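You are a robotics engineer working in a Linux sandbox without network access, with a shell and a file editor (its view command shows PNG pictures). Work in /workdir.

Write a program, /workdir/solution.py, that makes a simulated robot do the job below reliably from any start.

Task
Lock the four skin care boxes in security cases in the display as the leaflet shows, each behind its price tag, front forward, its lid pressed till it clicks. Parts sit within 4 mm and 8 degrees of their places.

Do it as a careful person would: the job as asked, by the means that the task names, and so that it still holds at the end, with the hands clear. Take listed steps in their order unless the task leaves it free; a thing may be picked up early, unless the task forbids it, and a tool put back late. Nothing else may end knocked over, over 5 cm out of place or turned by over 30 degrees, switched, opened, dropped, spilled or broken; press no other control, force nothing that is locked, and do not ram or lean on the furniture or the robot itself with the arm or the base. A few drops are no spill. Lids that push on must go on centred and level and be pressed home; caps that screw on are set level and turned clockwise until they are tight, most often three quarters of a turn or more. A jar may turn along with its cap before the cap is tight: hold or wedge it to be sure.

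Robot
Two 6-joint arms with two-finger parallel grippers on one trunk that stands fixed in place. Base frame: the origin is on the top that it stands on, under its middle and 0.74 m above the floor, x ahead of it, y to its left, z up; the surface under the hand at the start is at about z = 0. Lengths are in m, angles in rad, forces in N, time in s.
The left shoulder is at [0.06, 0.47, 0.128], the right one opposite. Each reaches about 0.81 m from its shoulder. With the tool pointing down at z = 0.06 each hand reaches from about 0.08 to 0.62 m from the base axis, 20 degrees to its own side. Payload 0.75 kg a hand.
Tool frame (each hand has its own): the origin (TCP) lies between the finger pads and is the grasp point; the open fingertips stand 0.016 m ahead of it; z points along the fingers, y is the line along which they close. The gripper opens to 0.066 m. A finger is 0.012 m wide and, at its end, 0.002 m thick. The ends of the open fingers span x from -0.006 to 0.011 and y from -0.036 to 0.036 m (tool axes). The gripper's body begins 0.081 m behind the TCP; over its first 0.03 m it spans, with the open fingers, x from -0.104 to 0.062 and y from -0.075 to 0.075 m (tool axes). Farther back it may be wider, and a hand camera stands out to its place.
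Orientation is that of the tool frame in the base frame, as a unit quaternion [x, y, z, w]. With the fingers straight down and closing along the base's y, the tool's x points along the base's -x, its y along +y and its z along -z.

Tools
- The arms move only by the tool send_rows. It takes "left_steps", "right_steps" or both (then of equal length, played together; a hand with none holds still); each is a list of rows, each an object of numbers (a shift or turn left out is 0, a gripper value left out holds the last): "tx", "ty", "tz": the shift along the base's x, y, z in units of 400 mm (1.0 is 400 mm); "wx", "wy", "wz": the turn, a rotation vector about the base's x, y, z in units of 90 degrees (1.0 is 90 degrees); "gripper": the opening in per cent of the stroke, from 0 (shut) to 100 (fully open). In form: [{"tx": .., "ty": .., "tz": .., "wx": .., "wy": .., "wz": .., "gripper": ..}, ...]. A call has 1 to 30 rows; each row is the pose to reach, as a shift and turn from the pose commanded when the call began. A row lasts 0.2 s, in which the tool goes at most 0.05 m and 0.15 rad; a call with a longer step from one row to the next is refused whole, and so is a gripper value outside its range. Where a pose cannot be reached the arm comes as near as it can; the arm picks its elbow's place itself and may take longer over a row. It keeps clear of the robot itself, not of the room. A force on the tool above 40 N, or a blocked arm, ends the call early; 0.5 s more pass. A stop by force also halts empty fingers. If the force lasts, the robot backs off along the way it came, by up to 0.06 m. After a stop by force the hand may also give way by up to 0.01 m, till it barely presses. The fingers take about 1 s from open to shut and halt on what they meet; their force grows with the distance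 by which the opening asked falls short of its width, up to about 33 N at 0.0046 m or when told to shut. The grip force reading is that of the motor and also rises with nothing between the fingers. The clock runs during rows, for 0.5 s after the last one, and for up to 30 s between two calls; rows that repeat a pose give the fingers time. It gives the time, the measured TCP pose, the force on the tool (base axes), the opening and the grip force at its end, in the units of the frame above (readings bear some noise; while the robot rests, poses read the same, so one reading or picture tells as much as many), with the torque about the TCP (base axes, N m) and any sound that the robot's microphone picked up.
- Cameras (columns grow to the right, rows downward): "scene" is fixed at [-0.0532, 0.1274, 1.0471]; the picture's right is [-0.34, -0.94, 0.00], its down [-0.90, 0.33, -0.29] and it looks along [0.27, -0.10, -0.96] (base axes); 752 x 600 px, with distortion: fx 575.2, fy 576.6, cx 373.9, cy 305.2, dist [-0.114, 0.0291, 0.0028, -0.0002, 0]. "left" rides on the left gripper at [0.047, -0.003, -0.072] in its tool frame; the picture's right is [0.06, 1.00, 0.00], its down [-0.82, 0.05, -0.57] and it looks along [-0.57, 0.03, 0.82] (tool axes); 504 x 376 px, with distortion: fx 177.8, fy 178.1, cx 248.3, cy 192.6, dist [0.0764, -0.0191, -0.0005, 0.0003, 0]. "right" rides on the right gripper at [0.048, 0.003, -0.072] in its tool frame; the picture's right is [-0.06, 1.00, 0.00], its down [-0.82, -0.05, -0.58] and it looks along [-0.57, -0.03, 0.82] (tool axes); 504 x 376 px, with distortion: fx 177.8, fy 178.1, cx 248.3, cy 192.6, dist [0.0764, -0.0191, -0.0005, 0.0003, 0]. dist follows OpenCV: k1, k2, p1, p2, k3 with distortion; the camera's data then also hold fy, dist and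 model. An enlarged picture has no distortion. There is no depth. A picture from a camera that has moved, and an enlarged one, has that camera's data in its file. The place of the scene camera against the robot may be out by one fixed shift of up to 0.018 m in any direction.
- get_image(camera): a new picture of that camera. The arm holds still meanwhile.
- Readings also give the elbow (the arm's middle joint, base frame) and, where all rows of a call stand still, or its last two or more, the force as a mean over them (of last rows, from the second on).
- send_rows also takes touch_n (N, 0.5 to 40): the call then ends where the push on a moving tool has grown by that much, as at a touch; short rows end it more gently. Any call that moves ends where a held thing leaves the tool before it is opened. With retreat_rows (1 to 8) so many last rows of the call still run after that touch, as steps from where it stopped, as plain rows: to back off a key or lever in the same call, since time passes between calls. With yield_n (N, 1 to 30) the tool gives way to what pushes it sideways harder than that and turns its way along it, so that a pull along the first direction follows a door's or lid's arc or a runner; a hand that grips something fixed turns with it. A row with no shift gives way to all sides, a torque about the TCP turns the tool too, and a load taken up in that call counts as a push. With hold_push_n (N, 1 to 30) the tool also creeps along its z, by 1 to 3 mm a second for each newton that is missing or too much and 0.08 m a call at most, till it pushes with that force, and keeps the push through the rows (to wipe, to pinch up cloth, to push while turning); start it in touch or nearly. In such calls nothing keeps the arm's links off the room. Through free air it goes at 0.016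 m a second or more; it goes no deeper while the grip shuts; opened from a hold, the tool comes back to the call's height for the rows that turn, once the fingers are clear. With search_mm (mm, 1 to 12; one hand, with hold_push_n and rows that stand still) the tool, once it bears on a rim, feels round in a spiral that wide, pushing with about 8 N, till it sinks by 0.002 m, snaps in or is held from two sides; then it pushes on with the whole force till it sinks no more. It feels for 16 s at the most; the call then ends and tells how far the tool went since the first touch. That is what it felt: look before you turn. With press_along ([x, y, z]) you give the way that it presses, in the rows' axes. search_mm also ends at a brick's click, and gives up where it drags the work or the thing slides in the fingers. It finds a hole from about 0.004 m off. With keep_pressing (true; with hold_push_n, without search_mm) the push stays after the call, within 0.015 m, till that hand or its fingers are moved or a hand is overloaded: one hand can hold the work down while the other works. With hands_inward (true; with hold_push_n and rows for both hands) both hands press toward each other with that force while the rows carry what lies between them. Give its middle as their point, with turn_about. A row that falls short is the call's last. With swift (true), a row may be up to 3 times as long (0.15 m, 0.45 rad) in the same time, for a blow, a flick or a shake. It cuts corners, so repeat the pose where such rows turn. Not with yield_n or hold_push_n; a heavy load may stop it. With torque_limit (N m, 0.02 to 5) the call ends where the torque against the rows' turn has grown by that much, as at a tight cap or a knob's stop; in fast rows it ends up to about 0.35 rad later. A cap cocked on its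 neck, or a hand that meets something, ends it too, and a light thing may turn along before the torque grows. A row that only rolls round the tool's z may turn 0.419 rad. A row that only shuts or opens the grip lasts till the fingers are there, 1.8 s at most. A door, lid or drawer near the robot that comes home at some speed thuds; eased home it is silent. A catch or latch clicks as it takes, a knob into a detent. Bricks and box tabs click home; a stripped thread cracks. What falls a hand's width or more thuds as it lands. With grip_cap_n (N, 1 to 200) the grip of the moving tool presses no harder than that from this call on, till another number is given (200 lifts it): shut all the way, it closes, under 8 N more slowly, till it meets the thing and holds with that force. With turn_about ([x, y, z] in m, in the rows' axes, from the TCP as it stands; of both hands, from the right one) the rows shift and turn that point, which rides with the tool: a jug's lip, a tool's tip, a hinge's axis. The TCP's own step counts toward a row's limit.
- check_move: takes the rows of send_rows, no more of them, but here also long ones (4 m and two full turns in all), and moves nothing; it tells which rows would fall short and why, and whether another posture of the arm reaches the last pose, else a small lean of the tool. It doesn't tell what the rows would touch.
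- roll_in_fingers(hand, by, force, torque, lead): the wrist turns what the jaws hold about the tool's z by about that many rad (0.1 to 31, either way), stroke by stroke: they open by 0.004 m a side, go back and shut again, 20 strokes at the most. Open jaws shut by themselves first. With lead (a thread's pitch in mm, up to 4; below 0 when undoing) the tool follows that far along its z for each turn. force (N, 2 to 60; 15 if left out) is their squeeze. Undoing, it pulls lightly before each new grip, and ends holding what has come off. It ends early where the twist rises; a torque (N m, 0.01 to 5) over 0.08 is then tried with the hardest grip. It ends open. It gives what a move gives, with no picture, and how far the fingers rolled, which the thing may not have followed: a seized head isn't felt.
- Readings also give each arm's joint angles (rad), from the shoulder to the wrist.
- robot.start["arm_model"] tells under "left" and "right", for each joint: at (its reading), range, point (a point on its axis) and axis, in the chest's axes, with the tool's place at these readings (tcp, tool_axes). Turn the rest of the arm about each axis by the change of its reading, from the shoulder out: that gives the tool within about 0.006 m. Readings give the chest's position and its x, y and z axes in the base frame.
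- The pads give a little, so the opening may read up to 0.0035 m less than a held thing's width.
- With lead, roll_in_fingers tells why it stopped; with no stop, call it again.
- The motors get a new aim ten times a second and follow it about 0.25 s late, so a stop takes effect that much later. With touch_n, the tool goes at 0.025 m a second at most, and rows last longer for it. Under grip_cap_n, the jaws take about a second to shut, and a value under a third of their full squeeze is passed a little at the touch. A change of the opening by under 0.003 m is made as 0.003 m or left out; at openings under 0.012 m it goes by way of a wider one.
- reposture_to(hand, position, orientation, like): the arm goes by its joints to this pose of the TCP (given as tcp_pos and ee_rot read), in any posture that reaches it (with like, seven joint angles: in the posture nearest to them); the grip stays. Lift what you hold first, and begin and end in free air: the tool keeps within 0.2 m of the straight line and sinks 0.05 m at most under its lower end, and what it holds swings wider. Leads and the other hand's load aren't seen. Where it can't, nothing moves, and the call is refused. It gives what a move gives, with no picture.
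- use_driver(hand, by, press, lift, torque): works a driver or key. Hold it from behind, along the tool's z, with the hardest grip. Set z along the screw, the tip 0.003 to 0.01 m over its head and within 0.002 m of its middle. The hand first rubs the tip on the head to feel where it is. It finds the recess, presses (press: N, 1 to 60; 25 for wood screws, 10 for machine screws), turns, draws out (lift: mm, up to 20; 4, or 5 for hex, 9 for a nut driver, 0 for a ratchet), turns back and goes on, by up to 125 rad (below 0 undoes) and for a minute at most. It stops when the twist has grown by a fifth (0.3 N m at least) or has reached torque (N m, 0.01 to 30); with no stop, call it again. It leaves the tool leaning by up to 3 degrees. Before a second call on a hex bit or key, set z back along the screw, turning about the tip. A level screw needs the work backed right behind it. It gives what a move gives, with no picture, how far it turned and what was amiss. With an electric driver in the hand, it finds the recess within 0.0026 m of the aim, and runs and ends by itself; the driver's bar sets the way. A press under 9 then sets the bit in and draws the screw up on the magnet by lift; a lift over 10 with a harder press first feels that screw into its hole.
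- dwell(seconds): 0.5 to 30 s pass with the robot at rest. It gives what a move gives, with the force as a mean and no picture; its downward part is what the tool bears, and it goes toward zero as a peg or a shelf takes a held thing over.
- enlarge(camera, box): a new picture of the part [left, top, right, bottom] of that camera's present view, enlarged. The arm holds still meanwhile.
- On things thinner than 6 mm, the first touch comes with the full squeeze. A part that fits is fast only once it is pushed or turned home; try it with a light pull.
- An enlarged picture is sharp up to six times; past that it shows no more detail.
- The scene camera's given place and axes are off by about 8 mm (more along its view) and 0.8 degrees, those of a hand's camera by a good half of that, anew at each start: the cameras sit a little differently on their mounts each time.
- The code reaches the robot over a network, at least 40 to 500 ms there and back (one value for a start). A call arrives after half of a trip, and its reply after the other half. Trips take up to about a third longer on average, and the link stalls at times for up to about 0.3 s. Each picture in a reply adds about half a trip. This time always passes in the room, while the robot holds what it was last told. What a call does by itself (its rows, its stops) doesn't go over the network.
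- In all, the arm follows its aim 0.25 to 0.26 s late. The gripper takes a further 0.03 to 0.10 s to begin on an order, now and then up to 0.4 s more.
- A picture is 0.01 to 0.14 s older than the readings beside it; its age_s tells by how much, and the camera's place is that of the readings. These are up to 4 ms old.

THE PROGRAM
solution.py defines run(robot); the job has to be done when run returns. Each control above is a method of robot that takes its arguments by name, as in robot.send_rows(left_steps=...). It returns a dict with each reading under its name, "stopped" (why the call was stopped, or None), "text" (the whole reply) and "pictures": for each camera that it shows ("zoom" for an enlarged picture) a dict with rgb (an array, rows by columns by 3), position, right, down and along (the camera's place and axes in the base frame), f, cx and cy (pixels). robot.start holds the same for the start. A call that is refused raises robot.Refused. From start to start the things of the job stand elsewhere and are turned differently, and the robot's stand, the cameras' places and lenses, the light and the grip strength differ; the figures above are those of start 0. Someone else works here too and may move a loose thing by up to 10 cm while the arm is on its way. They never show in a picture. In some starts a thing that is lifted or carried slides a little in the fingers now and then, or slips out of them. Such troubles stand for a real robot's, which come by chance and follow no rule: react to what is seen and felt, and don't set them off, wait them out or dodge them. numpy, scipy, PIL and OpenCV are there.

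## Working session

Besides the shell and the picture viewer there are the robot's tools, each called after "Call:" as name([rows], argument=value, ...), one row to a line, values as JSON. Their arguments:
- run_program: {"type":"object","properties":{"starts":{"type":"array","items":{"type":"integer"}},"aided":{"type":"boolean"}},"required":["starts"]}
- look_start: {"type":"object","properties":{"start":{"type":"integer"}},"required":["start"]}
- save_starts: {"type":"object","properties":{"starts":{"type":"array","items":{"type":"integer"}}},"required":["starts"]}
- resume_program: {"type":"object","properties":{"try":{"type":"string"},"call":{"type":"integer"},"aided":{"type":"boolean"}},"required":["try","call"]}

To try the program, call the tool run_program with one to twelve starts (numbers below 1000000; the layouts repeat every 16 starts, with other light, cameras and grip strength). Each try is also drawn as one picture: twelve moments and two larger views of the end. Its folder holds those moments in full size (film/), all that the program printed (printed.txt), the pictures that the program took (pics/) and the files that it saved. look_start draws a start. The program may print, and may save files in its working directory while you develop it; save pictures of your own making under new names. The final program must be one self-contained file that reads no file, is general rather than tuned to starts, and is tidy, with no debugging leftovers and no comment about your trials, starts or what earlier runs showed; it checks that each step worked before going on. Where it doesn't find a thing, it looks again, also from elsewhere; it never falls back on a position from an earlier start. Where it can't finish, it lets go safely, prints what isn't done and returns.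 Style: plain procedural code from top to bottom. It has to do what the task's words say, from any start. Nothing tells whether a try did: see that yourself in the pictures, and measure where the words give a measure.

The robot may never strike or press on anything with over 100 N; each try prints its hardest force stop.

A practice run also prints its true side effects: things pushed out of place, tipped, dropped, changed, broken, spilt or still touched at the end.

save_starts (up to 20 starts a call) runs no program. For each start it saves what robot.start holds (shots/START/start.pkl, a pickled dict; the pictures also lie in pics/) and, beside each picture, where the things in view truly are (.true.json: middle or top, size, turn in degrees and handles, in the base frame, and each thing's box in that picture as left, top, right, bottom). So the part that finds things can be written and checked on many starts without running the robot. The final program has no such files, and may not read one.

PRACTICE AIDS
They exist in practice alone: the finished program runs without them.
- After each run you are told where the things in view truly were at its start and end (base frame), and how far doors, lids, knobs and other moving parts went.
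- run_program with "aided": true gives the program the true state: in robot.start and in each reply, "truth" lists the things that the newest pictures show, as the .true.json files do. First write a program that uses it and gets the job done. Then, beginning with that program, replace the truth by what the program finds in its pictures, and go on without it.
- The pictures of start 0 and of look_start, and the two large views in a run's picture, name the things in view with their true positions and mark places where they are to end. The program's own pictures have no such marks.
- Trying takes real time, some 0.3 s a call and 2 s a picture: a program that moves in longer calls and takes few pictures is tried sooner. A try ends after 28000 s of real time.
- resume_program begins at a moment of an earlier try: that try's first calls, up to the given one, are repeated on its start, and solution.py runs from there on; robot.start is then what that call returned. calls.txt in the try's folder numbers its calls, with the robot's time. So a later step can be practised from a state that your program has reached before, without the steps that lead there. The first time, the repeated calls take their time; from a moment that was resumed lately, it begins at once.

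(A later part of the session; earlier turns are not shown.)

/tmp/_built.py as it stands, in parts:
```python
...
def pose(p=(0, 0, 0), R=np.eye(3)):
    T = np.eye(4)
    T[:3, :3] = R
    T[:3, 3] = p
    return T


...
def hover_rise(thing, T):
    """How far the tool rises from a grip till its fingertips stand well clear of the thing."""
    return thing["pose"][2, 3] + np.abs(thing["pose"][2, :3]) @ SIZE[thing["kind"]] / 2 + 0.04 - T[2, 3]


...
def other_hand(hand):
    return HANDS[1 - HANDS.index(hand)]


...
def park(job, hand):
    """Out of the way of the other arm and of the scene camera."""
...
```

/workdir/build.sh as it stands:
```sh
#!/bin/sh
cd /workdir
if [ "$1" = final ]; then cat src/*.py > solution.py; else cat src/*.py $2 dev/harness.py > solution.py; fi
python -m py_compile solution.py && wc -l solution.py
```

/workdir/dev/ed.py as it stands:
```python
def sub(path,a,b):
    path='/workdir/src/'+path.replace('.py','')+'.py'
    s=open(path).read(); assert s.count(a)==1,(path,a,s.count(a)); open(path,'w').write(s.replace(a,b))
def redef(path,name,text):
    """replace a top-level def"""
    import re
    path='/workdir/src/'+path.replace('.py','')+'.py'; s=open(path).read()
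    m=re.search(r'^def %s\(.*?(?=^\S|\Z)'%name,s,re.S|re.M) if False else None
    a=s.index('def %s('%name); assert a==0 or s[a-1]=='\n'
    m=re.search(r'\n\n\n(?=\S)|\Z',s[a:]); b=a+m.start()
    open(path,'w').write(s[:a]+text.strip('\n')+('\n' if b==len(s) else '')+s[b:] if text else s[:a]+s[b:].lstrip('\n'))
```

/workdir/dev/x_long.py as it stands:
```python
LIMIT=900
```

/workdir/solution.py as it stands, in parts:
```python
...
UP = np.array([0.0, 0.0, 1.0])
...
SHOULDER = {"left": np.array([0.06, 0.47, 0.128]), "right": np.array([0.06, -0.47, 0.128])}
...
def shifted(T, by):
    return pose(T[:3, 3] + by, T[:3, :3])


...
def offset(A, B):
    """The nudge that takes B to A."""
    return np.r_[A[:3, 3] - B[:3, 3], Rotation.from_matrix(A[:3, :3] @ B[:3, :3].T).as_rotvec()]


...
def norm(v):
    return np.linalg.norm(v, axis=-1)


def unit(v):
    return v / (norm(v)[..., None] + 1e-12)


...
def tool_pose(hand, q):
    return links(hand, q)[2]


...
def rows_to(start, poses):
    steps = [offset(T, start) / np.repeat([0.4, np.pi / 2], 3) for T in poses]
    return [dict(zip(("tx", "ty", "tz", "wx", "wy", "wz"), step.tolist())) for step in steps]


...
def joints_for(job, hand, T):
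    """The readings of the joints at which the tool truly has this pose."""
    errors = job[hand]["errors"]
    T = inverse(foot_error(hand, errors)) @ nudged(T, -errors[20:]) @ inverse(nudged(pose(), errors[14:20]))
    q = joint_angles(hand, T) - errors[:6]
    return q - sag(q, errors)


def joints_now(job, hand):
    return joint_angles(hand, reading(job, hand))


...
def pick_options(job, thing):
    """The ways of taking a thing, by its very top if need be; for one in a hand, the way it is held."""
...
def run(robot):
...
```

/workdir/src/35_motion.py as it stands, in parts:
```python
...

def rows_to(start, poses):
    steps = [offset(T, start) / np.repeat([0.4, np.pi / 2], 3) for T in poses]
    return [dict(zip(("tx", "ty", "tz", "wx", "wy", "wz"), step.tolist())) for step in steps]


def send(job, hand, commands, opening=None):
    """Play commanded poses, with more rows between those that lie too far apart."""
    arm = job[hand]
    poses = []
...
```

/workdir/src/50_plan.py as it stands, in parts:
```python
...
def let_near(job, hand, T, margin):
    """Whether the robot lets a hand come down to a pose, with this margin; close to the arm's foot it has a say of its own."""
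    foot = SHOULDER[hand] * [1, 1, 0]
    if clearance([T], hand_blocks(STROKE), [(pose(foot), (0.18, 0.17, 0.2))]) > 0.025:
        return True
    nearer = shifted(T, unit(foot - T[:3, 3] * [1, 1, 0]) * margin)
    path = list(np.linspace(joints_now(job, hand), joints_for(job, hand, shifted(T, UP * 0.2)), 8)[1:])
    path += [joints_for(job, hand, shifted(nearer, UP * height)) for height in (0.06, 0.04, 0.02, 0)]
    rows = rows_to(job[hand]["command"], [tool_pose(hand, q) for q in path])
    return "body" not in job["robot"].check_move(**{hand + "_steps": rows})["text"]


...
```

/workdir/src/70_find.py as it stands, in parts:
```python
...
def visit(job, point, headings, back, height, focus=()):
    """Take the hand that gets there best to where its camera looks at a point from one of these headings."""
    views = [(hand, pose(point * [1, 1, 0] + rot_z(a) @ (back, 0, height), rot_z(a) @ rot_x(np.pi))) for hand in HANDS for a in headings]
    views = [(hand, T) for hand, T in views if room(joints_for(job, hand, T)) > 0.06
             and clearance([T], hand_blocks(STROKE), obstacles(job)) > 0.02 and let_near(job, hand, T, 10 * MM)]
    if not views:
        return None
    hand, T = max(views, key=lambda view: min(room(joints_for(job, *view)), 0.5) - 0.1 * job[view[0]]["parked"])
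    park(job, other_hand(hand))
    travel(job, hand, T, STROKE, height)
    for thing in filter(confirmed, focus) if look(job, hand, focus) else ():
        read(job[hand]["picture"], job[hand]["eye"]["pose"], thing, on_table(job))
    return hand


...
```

```bash
cd /workdir && sed -n 138,185p runs/035_start211/log.txt | cut -c1-200; cat > /tmp/t.py <<'EOF'
import sys; sys.path.insert(0,'/workdir/dev')
from lib import *
M=pickle.load(open('runs/035_start211/moves.pkl','rb'))
for n,name,kw,r in M:
    if (333<=n<=339 or 449<=n<=455 or 520<=n<=524 or 575<=n<=610) and name!='check_move':
        T=pose(r['left_tcp_pos'],Rotation.from_quat(r['left_ee_rot']).as_matrix())
        print(n,name,np.round(r['left_tcp_pos'],4),'x',T[:3,0],'z',T[:3,2],np.round(r['left_joint angles'],2),len(kw.get('left_steps',[])),[round(kw['left_steps'][-1].get(k,0)*400,1) for k in('tx','ty','tz')] if 'left_steps' in kw else '','OUT'*('out of reach' in r['text']))
EOF
python /tmp/t.py
```

```text
PICK #332 t=455 wide lid [0.22  0.426 0.017] left tilt 1 cost 2.0 slot 1 
  L087 #337 t=478 l ok 0.1s arm[ -0.2   1.2  -0.8 |-0.28 -0.19  0.04] d:0.75/80 s:0.48/19 nc:0.37/7 wl:1.00/80 wl:0.80/4 wc:0.70/4 tl:0.85/11
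   #338 t=479 send_rows   left hand out of reach, approached as far as the arm can: row 2 (row 2: the arm would meet the robot's body; short by 0.006 m and 0.0 rad)
  TROUBLE the left arm fell short: out of reach
SURVEY #345 0.1s d(265,61,13) s(264,178,61) nc(265,103,43) dc(264,16,43) sf(265,-56,61) tl(283,-364,16) wl(220,423,18) wl(265,16,67) tc(264,178,51) wc(265,104,33) tc(265,-56,51) wc(265,16,33) tl(265,1
PICK #363 t=492 tall lid [ 0.283 -0.364  0.016] right tilt 0 cost 0.0 slot 3 
  L088 #365 t=502 r ok 0.0s arm[ -0.1  -1.6  -0.8 |-0.35  0.19  0.08] tl:1.00/68
  L089 #367 t=504 r ok 0.0s arm[  0.1   0.2   0.2 |-0.11 -0.04  0.03] tl:0.99/69
  L090 #369 t=506 r ok 0.0s arm[  0.0   0.1  -0.1 |-0.06 -0.00  0.01] tl:1.00/69
  gripped 47.3 force 31
  L091 #373 t=516 r ok 0.1s arm[ -0.3   0.3   0.0 | 0.32  0.06 -0.02] inhand[  0.1   0.1   0.2 |-0.20  0.26 -0.02] goal[ -0.2  -0.6  35.3 |-0.11  0.44 -0.30] d:0.78/113 nc:1.00/18 sf:0.53/6 wl:1.00/12
  L092 #375 t=518 r ok 0.1s arm[ -0.3   0.0   0.1 |-0.02  0.07 -0.14] inhand[  0.0  -0.0  -0.0 |-0.06  0.06 -0.06] goal[ -0.2  -0.6  28.1 |-0.43  0.31 -0.09] d:0.78/113 nc:1.00/18 sf:0.44/5 wl:1.00/12
  L093 #377 t=520 r ok 0.1s arm[ -0.1   0.2  -0.1 | 0.03 -0.05  0.05] inhand[ -0.2   0.1   0.1 |-0.17 -0.36  0.18] goal[ -0.3   0.0  19.0 |-0.05  0.43 -0.27] d:0.80/112 nc:1.00/17 sf:0.62/5 wl:1.00/11
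  L094 #379 t=522 r ok 0.1s arm[ -0.1   0.1  -0.1 |-0.07 -0.02  0.03] inhand[  0.1  -0.0  -0.1 | 0.07  0.11 -0.03] goal[ -0.5  -0.1  12.7 |-0.39  0.17 -0.07] d:0.79/115 nc:1.00/18 sf:0.97/3 wl:1.00/11
  L095 #381 t=524 r ok 0.1s arm[  0.1  -0.1   0.0 | 0.04 -0.01  0.02] inhand[  0.1  -0.0  -0.1 | 0.10  0.18 -0.01] goal[  0.1   0.5   2.3 |-0.70  0.05 -0.01] d:0.81/115 s:1.00/8 nc:1.00/18 wl:1.00/11 
   #382 t=526 send_rows   heard: snap
  PRESS [ 3 -1 27]* [-5  0  2]
  L096 #386 t=530 r ok 0.2s arm[  0.2  -0.2   0.3 | 0.08 -0.02 -0.03] d:0.85/156 nc:0.97/17 tl:0.57/68 wl:1.00/15 wl:0.63/39 wc:1.00/11 tl:0.88/34
  PUT slot 3 [ -0.4   0.8   0.0 | 0.00 -0.00  0.27]
PICK #448 t=530 wide lid [0.221 0.424 0.018] left tilt 19 cost 4.1 DETOUR [0.3   0.4   0.017] 
  L097 #453 t=562 l ok 0.0s arm[  0.5   0.9  -0.0 |-0.19  0.01 -0.11] d:0.61/51 wl:1.00/78
   #454 t=564 send_rows   left hand out of reach, approached as far as the arm can: row 4 (row 4: the arm would meet the robot's body; short by 0.006 m and 0.0 rad)
  TROUBLE the left arm fell short: out of reach
SURVEY #462 0.1s d(265,61,13) s(264,178,61) nc(265,103,43) dc(264,16,43) sf(265,-56,61) tl(265,-56,103) wl(220,423,18) wl(265,16,67) tc(264,178,51) wc(265,104,33) tc(265,-56,51) wc(265,16,33) tl(265,1
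PICK #519 t=577 wide lid [0.22  0.423 0.018] left tilt 1 cost 5.0 slot 1 
  L098 #522 t=601 l ok 0.1s arm[ -0.4  -0.9   0.4 | 0.31 -0.05  0.08] d:0.75/80 s:0.47/19 nc:0.37/7 wl:1.00/80 wl:0.73/3 wc:0.86/4 tl:0.85/12
   #523 t=603 send_rows   left hand out of reach, approached as far as the arm can: row 2 (row 2: the arm would meet the robot's body; short by 0.007 m and 0.0 rad)
  TROUBLE the left arm fell short: out of reach
SURVEY #531 0.1s d(265,61,13) s(264,178,61) nc(265,103,43) dc(264,16,43) sf(265,-56,61) tl(265,-56,103) wl(220,423,18) wl(265,16,67) tc(264,178,51) wc(265,104,33) tc(265,-56,51) wc(265,16,33) tl(265,1
PICK #586 t=616 wide lid [0.22  0.423 0.018] left tilt 37 cost 6.8 DETOUR [0.3   0.4   0.017] 
  L099 #589 t=639 l ok 0.0s arm[  0.0   0.6   0.1 | 0.16  0.18  0.02] wl:1.00/78
  L100 #591 t=641 l ok 0.0s arm[  0.3  -0.1   0.4 | 0.26  0.03  0.03] wl:0.89/71
  gripped 53.5 force 32
  L101 #594 t=647 l FAIL 0.0s arm[ -0.3  -0.1  -0.3 |-0.30 -0.05 -0.03] inhand[ -0.1   0.1   0.2 | 0.22 -0.65 -0.02] goal[ -1.0  -0.4  13.9 |-0.64  0.63  0.12] *wl:0.98/61
  L102 #598 t=652 l ok 0.0s arm[ -0.2  -0.5  -0.4 |-0.03 -0.04 -0.01] d:1.00/4 wl:1.00/78
  PUT slot None [  0.7   0.0   0.0 |-0.00  0.00  0.06]
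PICK #608 t=652 wide lid [0.301 0.4   0.017] left tilt 0 cost 0.0 slot 1 
  L103 #611 t=662 l ok 0.0s arm[ -0.0  -0.2  -0.2 | 0.02 -0.13 -0.08] wl:1.00/81
  L104 #613 t=664 l ok 0.0s arm[  0.3  -0.0   0.4 | 0.19 -0.24 -0.02] wl:0.99/79
  gripped 53.5 force 32
  L105 #616 t=671 l ok 0.1s arm[  0.6  -0.2   0.6 |-0.05  0.23 -0.05] inhand[  0.1   0.1   0.1 |-0.20  0.11 -0.14] goal[ -1.6  -0.0  36.1 | 0.21  0.82 -0.08] d:0.94/57 wl:0.47/23 wc:1.00/11 tl:1.00/46
  L106 #618 t=673 l ok 0.1s arm[  0.1   0.1  -0.3 | 0.07 -0.03  0.07] inhand[ -0.0  -0.0  -0.0 |-0.10  0.03 -0.09] goal[  0.5   1.1  26.9 | 0.45  0.18 -0.05] d:0.96/51 wl:0.52/23 wc:1.00/11 tl:1.00/51
  L107 #620 t=675 l ok 0.1s arm[ -0.1  -0.1   0.2 | 0.07  0.07  0.01] inhand[ -0.1   0.0   0.1 | 0.06 -0.28  0.05] goal[ -0.6   0.4  25.4 | 0.85  0.10 -0.03] d:0.99/52 wl:0.52/23 tl:1.00/51 *wl:0.86/7
  L108 #622 t=676 l ok 0.1s arm[  0.2   0.0  -0.0 |-0.06 -0.07  0.03] inhand[  0.1   0.0  -0.1 |-0.11  0.20  0.11] goal[ -0.3  -0.5  18.4 | 0.51  0.26 -0.27] d:0.95/47 wl:0.54/24 tl:1.00/55 *wl:0.85/7
  L109 #624 t=678 l ok 0.1s arm[  0.0   0.0  -0.1 |-0.04 -0.00  0.01] inhand[  0.0  -0.0  -0.0 | 0.30  0.20 -0.00] goal[ -0.8   0.8  10.0 |-0.02 -0.24  0.01] d:1.00/47 wl:0.53/23 tl:0.96/66 *wl:0.98/7
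  L110 #626 t=680 l ok 0.1s arm[  0.0  -0.1   0.2 |-0.07 -0.01 -0.01] inhand[ -0.1  -0.0   0.1 |-0.22 -0.19 -0.06] goal[  0.0   1.4   9.7 | 0.19  0.04  0.23] d:1.00/48 wl:0.50/23 tl:0.96/66 *wl:0.99/7
  L111 #628 t=682 l ok 0.1s arm[ -0.0  -0.0   0.1 |-0.01  0.00 -0.07] inhand[  0.0   0.0  -0.0 |-0.00  0.01  0.02] goal[  0.3   1.1   9.6 | 0.08 -0.03  0.13] d:1.00/48 s:1.00/4 wl:0.53/23 tl:0.96/66 *
  L112 #630 t=683 l ok 0.1s arm[ -0.0   0.1  -0.1 |-0.05  0.01  0.03] inhand[  0.0   0.0  -0.0 |-0.00 -0.03 -0.00] goal[  1.4  -1.1   9.3 |-0.51 -0.24 -0.02] d:0.99/44 s:1.00/4 wl:0.56/25 tl:0.95/66 *
333 send_rows [-0.175  0.808  0.299] x [ 0.564 -0.825  0.035] z [ 0.067  0.003 -0.998] [-2.21  0.26  0.    0.99  0.06  1.93 -0.01] 0  
334 send_rows [-0.175  0.808  0.299] x [ 0.564 -0.825  0.035] z [ 0.067  0.003 -0.998] [-2.21  0.26  0.    0.99  0.06  1.93 -0.01] 0  
335 send_rows [0.28  0.491 0.131] x [-0.762  0.647 -0.038] z [-0.012 -0.072 -0.997] [-0.16 -0.39  0.    2.29  0.07  1.26 -0.89] 24 [450.8, -320.1, -169.6] 
336 send_rows [0.219 0.417 0.075] x [-0.308  0.95  -0.047] z [-0.028 -0.059 -0.998] [ 0.25 -0.5   0.    2.58  0.07  1.08 -1.04] 8 [-58.4, -71.9, -61.3] 
338 send_rows [0.22  0.416 0.055] x [-0.311  0.949 -0.046] z [-0.029 -0.058 -0.998] [ 0.25 -0.45  0.    2.62  0.07  0.98 -1.05] 5 [0.2, -1.5, -46.9] OUT
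339 send_rows [0.22  0.416 0.055] x [-0.311  0.949 -0.046] z [-0.029 -0.058 -0.998] [ 0.25 -0.45  0.    2.62  0.07  0.98 -1.05] 1 [0.0, 0.0, 0.0] 
449 send_rows [-0.188  0.811  0.293] x [ 0.588 -0.809  0.016] z [ 0.009 -0.013 -1.   ] [-2.2   0.28  0.    0.98 -0.    1.9  -0.  ] 0  
450 send_rows [-0.188  0.811  0.293] x [ 0.588 -0.809  0.016] z [ 0.009 -0.013 -1.   ] [-2.2   0.28  0.    0.98 -0.    1.9  -0.  ] 0  
451 send_rows [0.291 0.499 0.121] x [-0.816  0.525  0.242] z [-0.212  0.118 -0.97 ] [-0.02 -0.2   0.    2.18 -0.13  1.38 -0.55] 24 [479.4, -312.0, -174.2] 
452 send_rows [0.216 0.415 0.076] x [-0.278  0.916  0.289] z [-0.148  0.256 -0.955] [ 0.52 -0.32  0.    2.47 -0.16  1.25 -0.68] 7 [-74.4, -82.6, -48.0] 
454 send_rows [0.217 0.415 0.032] x [-0.273  0.917  0.292] z [-0.144  0.261 -0.954] [ 0.52 -0.19  0.    2.54 -0.18  1.06 -0.64] 5 [-1.1, 0.5, -52.8] OUT
455 send_rows [0.217 0.415 0.031] x [-0.273  0.917  0.292] z [-0.144  0.261 -0.954] [ 0.52 -0.19  0.    2.54 -0.18  1.06 -0.64] 1 [0.0, 0.0, 0.0] 
520 send_rows [0.29  0.512 0.141] x [-0.833  0.553 -0.02 ] z [-0.012 -0.055 -0.998] [-0.22 -0.35  0.    2.23  0.05  1.29 -0.83] 23 [476.1, -299.6, -152.7] 
521 send_rows [0.218 0.413 0.076] x [-0.288  0.957 -0.039] z [-0.033 -0.05  -0.998] [ 0.28 -0.5   0.    2.57  0.06  1.09 -1.03] 9 [-70.1, -96.9, -71.9] 
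523 send_rows [0.22  0.414 0.057] x [-0.285  0.958 -0.037] z [-0.03  -0.047 -0.998] [ 0.28 -0.45  0.    2.61  0.06  1.   -1.04] 5 [0.7, 1.9, -48.5] OUT
524 send_rows [0.219 0.414 0.057] x [-0.285  0.958 -0.037] z [-0.03  -0.047 -0.998] [ 0.28 -0.45  0.    2.62  0.06  1.   -1.04] 1 [0.0, 0.0, 0.0] 
587 send_rows [0.29  0.483 0.107] x [-0.728  0.481  0.488] z [-0.405  0.273 -0.873] [ 0.13 -0.02  0.    2.11 -0.22  1.52 -0.39] 25 [476.3, -325.8, -186.1] 
588 send_rows [0.215 0.415 0.075] x [-0.215  0.79   0.574] z [-0.234  0.529 -0.816] [ 0.67 -0.1   0.    2.38 -0.27  1.43 -0.48] 7 [-73.9, -69.2, -35.7] 
590 send_rows [0.215 0.415 0.024] x [-0.215  0.785  0.581] z [-0.232  0.537 -0.811] [ 0.68  0.06  0.    2.43 -0.29  1.24 -0.42] 5 [-1.0, 1.1, -55.0] 
592 send_rows [0.215 0.416 0.024] x [-0.22   0.783  0.582] z [-0.229  0.539 -0.811] [ 0.68  0.06  0.    2.44 -0.3   1.23 -0.41] 1 [0.0, 0.0, 0.0] 
593 send_rows [0.289 0.405 0.034] x [0.557 0.618 0.554] z [ 0.354  0.427 -0.832] [ 0.76 -0.1   0.    2.56 -0.78  0.9  -0.97] 15 [75.2, -10.9, 10.1] 
595 send_rows [0.291 0.407 0.021] x [0.546 0.612 0.572] z [ 0.363  0.443 -0.82 ] [ 0.76 -0.04  0.    2.57 -0.84  0.87 -0.88] 4 [1.2, 0.9, -13.5] 
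596 send_rows [0.291 0.406 0.02 ] x [0.548 0.609 0.573] z [ 0.367  0.441 -0.819] [ 0.76 -0.04  0.    2.57 -0.85  0.86 -0.88] 1 [0.0, 0.0, 0.0] 
597 send_rows [0.29  0.404 0.068] x [0.565 0.609 0.556] z [ 0.358  0.426 -0.831] [ 0.76 -0.21  0.    2.51 -0.71  1.02 -1.11] 4 [1.9, -4.1, 56.1] 
609 send_rows [0.294 0.4   0.093] x [-0.869 -0.493  0.037] z [-0.045  0.005 -0.999] [ 0.28 -0.23  0.    2.29  0.01  1.13  0.8 ] 25 [5.4, -1.6, 20.3] 
610 send_rows [0.302 0.4   0.075] x [-0.684 -0.726  0.072] z [-0.042 -0.059 -0.997] [ 0.23 -0.19  0.    2.32  0.08  1.04  1.  ] 6 [3.6, -0.6, -22.1] 
```

```bash
cd /workdir && sed -n 305,345p runs/035_start211/calls.txt | cut -c1-200; ls runs/035_start211; cat dev/x_body.py | head -40
```

```text
305 449.3 s send_rows
306 449.6 s get_image
307 451.4 s send_rows
308 452.5 s send_rows
309 453.7 s send_rows
310 455.2 s send_rows
311 455.5 s get_image
312 455.9 s check_move
313 456.2 s check_move
314 456.4 s check_move
315 456.7 s check_move
316 456.9 s check_move
317 457.2 s check_move
318 457.4 s check_move
319 457.6 s check_move
320 457.9 s check_move
321 458.1 s check_move
322 458.3 s check_move
323 458.6 s check_move
324 458.9 s check_move
325 459.1 s check_move
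326 459.4 s check_move
327 459.6 s check_move
328 459.8 s check_move
329 460.1 s check_move
330 460.3 s check_move
331 460.6 s check_move
332 460.8 s check_move
333 467.8 s send_rows
334 469.7 s send_rows
335 475.3 s send_rows
336 477.6 s send_rows
337 477.8 s get_image
338 479.1 s send_rows
339 480.1 s send_rows
340 483.1 s send_rows
341 489.2 s send_rows
342 491.3 s send_rows
343 492.3 s reposture_to
344 492.5 s get_image
345 492.9 s enlarge
calls.txt
film
film.png
finds
log.txt
looks
moves.pkl
pics
printed.txt
solution.py
state_021.pkl
state_039.pkl
state_057.pkl
state_075.pkl
state_093.pkl
state_121.pkl
state_138.pkl
state_158.pkl
state_184.pkl
state_199.pkl
state_277.pkl
state_332.pkl
state_363.pkl
state_448.pkl
state_519.pkl
state_586.pkl
state_608.pkl
state_end.pkl
survey_012.pkl
survey_044.pkl
survey_340.pkl
survey_456.pkl
survey_525.pkl
survey_643.pkl

def run(robot):
    job = dict(robot=robot, reply=robot.start, things=[])
    for hand in HANDS:
        job[hand] = dict(errors=np.zeros(len(ERROR_SIZE)))
        reposture(job, hand, parking(hand))
    rng=np.random.default_rng(int(abs(robot.start['left_tcp_pos'][0])*1e4))
    out=[]; t0=time.time()
    for hand in HANDS:
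        side=np.sign(SHOULDER[hand][1])
        home=pose((0.25,0.3*side,0.25),rot_z(-0.7*side)@rot_y(np.pi))
        reposture(job,hand,home); q0=joint_angles(hand,home)
        n=0
        while n<130:
            post=n%2
            c=np.array([0,0,0]) if post else SHOULDER[hand]*[1,1,0]
            a=rng.uniform(-0.3,1.7)*side if post else rng.uniform(-1.75,0.3)*side
            p=c+(rng.uniform(0.06,0.18) if post else rng.uniform(0.1,0.22))*np.array([np.cos(a),np.sin(a),0])+UP*rng.uniform(0.015,0.12)
            T=pose(p,rot_z(rng.uniform(-np.pi,np.pi))@rot_y(np.pi+rng.choice([0,0,9,-9,18,-18,27,-27,36,-36])*DEG))
            q=joint_angles(hand,T)
            gap=clearance([T],hand_blocks(STROKE),FIXED[1:],0.08)
            if room(q)<0.06 or gap<-0.01 or gap>0.06: continue
            high=shifted(T,UP*(0.27-p[2])); 
            away=shifted(high,unit((p-c)*[1,1,0])*0.06); q1=joint_angles(hand,away)
            if room(q1)<0.02: continue
            n+=1
            poses=[tool_pose(hand,q0+(q1-q0)*s) for s in (0.25,0.5,0.75,1)]+[shifted(away,UP*(p[2]-0.27)),T]
            try: r=robot.check_move(**{hand+'_steps':rows_to(home,poses)})
            except robot.Refused as e: r=dict(text='REFUSED '+str(e))
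            out.append((hand,post,T,gap,r['text'],[k for k in r]))
        reposture(job, hand, parking(hand))
    pickle.dump(out,open('body.pkl','wb')); print(time.time()-t0,out[0][4:],out[1][4:])
```

```bash
cd /workdir && cat > /tmp/t.py <<'EOF'
import sys; sys.path.insert(0,'/workdir/dev')
from lib import *
job=pickle.load(open('runs/035_start211/state_332.pkl','rb'))
class R:
    def check_move(s,**k): return dict(text='')
job['robot']=R()
t=[t for t in job['things'] if t['kind']=='wide lid' and t.get('slot') is None][0]
O=[o for o in pick_options(job,t) if o['hand']=='left']
Ts=[t['pose']@o['grip'] for o in O]
k=int(np.argmin([norm(offset(T,pose((0.22,0.42,0.026),np.c_[(-0.31,0.95,0),(0.95,0.31,0),(0,0,-1)]))) for T in Ts])); T=Ts[k]; print(T)
hand='left'; foot = SHOULDER[hand] * [1, 1, 0]; tests=[]
for margin in (-0.01,0,0.005,0.01,0.02):
    nearer = shifted(T, unit(foot - T[:3, 3] * [1, 1, 0]) * margin)
    path = list(np.linspace(joints_now(job, hand), joints_for(job, hand, shifted(T, UP * 0.2)), 8)[1:])
    path += [joints_for(job, hand, shifted(nearer, UP * height)) for height in (0.06, 0.04, 0.02, 0)]
    tests.append((margin,rows_to(job[hand]["command"], [tool_pose(hand, q) for q in path])))
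print(tool_pose(hand,joints_for(job,hand,T)))
open('solution.py','w').write('TESTS=%r\ndef run(robot):\n    for m,rows in TESTS: print(m,robot.check_move(left_steps=rows)["text"][:600])\n'%tests)
EOF
python /tmp/t.py
```

```text
[[-0.28   0.96  -0.002  0.221]
 [ 0.96   0.28   0.009  0.423]
 [ 0.009  0.    -1.     0.026]
 [ 0.     0.     0.     1.   ]]
[[-0.319  0.947 -0.034  0.22 ]
 [ 0.947  0.317 -0.046  0.419]
 [-0.033 -0.047 -0.998  0.025]
 [ 0.     0.     0.     1.   ]]
```

Call:
resume_program(try="035_start211", call=311, aided=true)

```text
start 211: the program ran to its end; ended at 457 s after 5 calls; force stops 0; side effects: none; picture: runs/036_start211/film.png
truly, at the start (base frame, m): tall security case middle [0.382, 0.409, 0.043], turned -82.0 degrees; serum box middle [0.158, -0.129, 0.049], turned -108.0 degrees; wide security case middle [0.369, 0.293, 0.025], turned 111.0 degrees; night cream box middle [0.45, -0.223, 0.031], turned -44.0 degrees; wide security case middle [0.365, -0.004, 0.025], turned -28.0 degrees; day cream box middle [0.402, 0.184, 0.031], turned -128.0 degrees; tall security case middle [0.232, -0.199, 0.043], turned -113.0 degrees; sun fluid box middle [0.395, 0.477, 0.049], turned -102.0 degrees; tall lock lid middle [0.168, 0.185, 0.017], turned -76.0 degrees; wide lock lid middle [0.22, 0.42, 0.017], turned -75.0 degrees; wide lock lid middle [0.14, -0.279, 0.017], turned -102.0 degrees; tall lock lid middle [0.283, -0.363, 0.017], turned -80.0 degrees; security case leaflet middle [0.584, 0.141, 0.133], turned -88.0 degrees
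truly, at the end (base frame, m): tall security case middle [0.264, 0.178, 0.051], turned 90.0 degrees; serum box middle [0.264, 0.178, 0.061], turned -90.0 degrees; wide security case middle [0.265, 0.103, 0.033], turned 90.0 degrees; night cream box middle [0.265, 0.103, 0.043], turned -90.0 degrees; wide security case middle [0.264, 0.016, 0.033], turned -90.0 degrees; day cream box middle [0.264, 0.016, 0.043], turned -90.0 degrees; tall security case middle [0.264, -0.056, 0.051], turned 0.0 degrees; sun fluid box middle [0.265, -0.056, 0.061], turned -91.0 degrees; tall lock lid middle [0.264, 0.178, 0.103], turned 180.0 degrees; wide lock lid middle [0.22, 0.42, 0.017], turned -75.0 degrees; wide lock lid middle [0.264, 0.016, 0.067], turned -90.0 degrees; tall lock lid middle [0.283, -0.363, 0.017], turned -80.0 degrees; security case leaflet middle [0.584, 0.141, 0.133], turned -88.0 degrees
-0.01 left hand would fall short: row 7, 8, 9, 10, 11 (row 7: joint 6 at its end (1 is at the shoulder); short by 0.03 m and 2.129 rad; another posture of the arm reaches the last pose)
0 left hand would fall short: row 7, 8, 9, 10, 11 (row 7: joint 6 at its end (1 is at the shoulder); short by 0.03 m and 2.129 rad; no clear posture reaches the last pose from here; it does with the tool turned by [-0.087, 0.244, 0.0] rad about the base axes)
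0.005 left hand would fall short: row 7, 8, 9, 10, 11 (row 7: joint 6 at its end (1 is at the shoulder); short by 0.03 m and 2.129 rad; no clear posture reaches the last pose from here; it does with the tool turned by [0.122, 0.227, -0.017] rad about the base axes)
0.01 left hand would fall short: row 7, 8, 9, 10, 11 (row 7: joint 6 at its end (1 is at the shoulder); short by 0.03 m and 2.129 rad; no clear posture reaches the last pose from here; it does with the tool turned by [-0.175, 0.489, -0.017] rad about the base axes)
0.02 left hand would fall short: row 7, 8, 9, 10, 11 (row 7: joint 6 at its end (1 is at the shoulder); short by 0.03 m and 2.129 rad; no clear posture reaches the last pose from here)
```

```bash
cd /workdir && python - <<'EOF'
import sys; sys.path.insert(0,'/workdir/dev')
from ed import *
redef('35_motion','rows_to','''
def rows_to(start, poses):
    """Rows from a commanded pose through these poses; past half a turn, they keep turning the same way."""
    steps = [offset(T, start) for T in poses]
    for before, step in zip(steps, steps[1:]):
        step[3:] -= 2 * np.pi * unit(step[3:]) * (norm(step[3:] - before[3:]) > np.pi)
    return [dict(zip(("tx", "ty", "tz", "wx", "wy", "wz"), (step / np.repeat([0.4, np.pi / 2], 3)).tolist())) for step in steps]
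''')
sub('50_plan','''    return "body" not in job["robot"].check_move(**{hand + "_steps": rows})["text"]
''','''    verdict = job["robot"].check_move(**{hand + "_steps": rows})["text"]
    return "body" not in verdict and "no clear posture" not in verdict
''')
sub('60_act','''    park(job, other_hand(hand))
    rise = hover_rise(thing, thing["pose"] @ grip)
''','''    park(job, other_hand(hand))
    if not arm["synced"]:
        park(job, hand)
    rise = hover_rise(thing, thing["pose"] @ grip)
''')
EOF
python /tmp/t.py
```

```text
[[-0.28   0.96  -0.002  0.221]
 [ 0.96   0.28   0.009  0.423]
 [ 0.009  0.    -1.     0.026]
 [ 0.     0.     0.     1.   ]]
[[-0.319  0.947 -0.034  0.22 ]
 [ 0.947  0.317 -0.046  0.419]
 [-0.033 -0.047 -0.998  0.025]
 [ 0.     0.     0.     1.   ]]
```

Call:
resume_program(try="035_start211", call=311, aided=true)

```text
start 211: the program ran to its end; ended at 457 s after 5 calls; force stops 0; side effects: none; picture: runs/037_start211/film.png
truly, at the start (base frame, m): tall security case middle [0.382, 0.409, 0.043], turned -82.0 degrees; serum box middle [0.158, -0.129, 0.049], turned -108.0 degrees; wide security case middle [0.369, 0.293, 0.025], turned 111.0 degrees; night cream box middle [0.45, -0.223, 0.031], turned -44.0 degrees; wide security case middle [0.365, -0.004, 0.025], turned -28.0 degrees; day cream box middle [0.402, 0.184, 0.031], turned -128.0 degrees; tall security case middle [0.232, -0.199, 0.043], turned -113.0 degrees; sun fluid box middle [0.395, 0.477, 0.049], turned -102.0 degrees; tall lock lid middle [0.168, 0.185, 0.017], turned -76.0 degrees; wide lock lid middle [0.22, 0.42, 0.017], turned -75.0 degrees; wide lock lid middle [0.14, -0.279, 0.017], turned -102.0 degrees; tall lock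 lid middle [0.283, -0.363, 0.017], turned -80.0 degrees; security case leaflet middle [0.584, 0.141, 0.133], turned -88.0 degrees
truly, at the end (base frame, m): tall security case middle [0.264, 0.178, 0.051], turned 90.0 degrees; serum box middle [0.264, 0.178, 0.061], turned -90.0 degrees; wide security case middle [0.265, 0.103, 0.033], turned 90.0 degrees; night cream box middle [0.265, 0.103, 0.043], turned -90.0 degrees; wide security case middle [0.264, 0.016, 0.033], turned -90.0 degrees; day cream box middle [0.264, 0.016, 0.043], turned -90.0 degrees; tall security case middle [0.264, -0.056, 0.051], turned 0.0 degrees; sun fluid box middle [0.265, -0.056, 0.061], turned -91.0 degrees; tall lock lid middle [0.264, 0.178, 0.103], turned 180.0 degrees; wide lock lid middle [0.22, 0.42, 0.017], turned -75.0 degrees; wide lock lid middle [0.264, 0.016, 0.067], turned -90.0 degrees; tall lock lid middle [0.283, -0.363, 0.017], turned -80.0 degrees; security case leaflet middle [0.584, 0.141, 0.133], turned -88.0 degrees
-0.01 every row is in reach
0 left hand would fall short: row 10, 11 (row 10: the arm would meet the robot's body; short by 0.009 m and 0.0 rad; no clear posture reaches the last pose from here; it does with the tool turned by [-0.087, 0.244, 0.0] rad about the base axes)
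0.005 left hand would fall short: row 10, 11 (row 10: the arm would meet the robot's body; short by 0.021 m and 0.0 rad; no clear posture reaches the last pose from here; it does with the tool turned by [0.122, 0.227, -0.017] rad about the base axes)
0.01 left hand would fall short: row 9, 10, 11 (row 9: the arm would meet the robot's body; short by 0.011 m and 0.0 rad; no clear posture reaches the last pose from here; it does with the tool turned by [-0.175, 0.489, -0.017] rad about the base axes)
0.02 left hand would fall short: row 8, 9, 10, 11 (row 8: the arm would meet the robot's body; short by 0.014 m and 0.0 rad; no clear posture reaches the last pose from here)
```

```bash
cd /workdir && ./build.sh dev dev/x_long.py
```

```text
2240 solution.py
```

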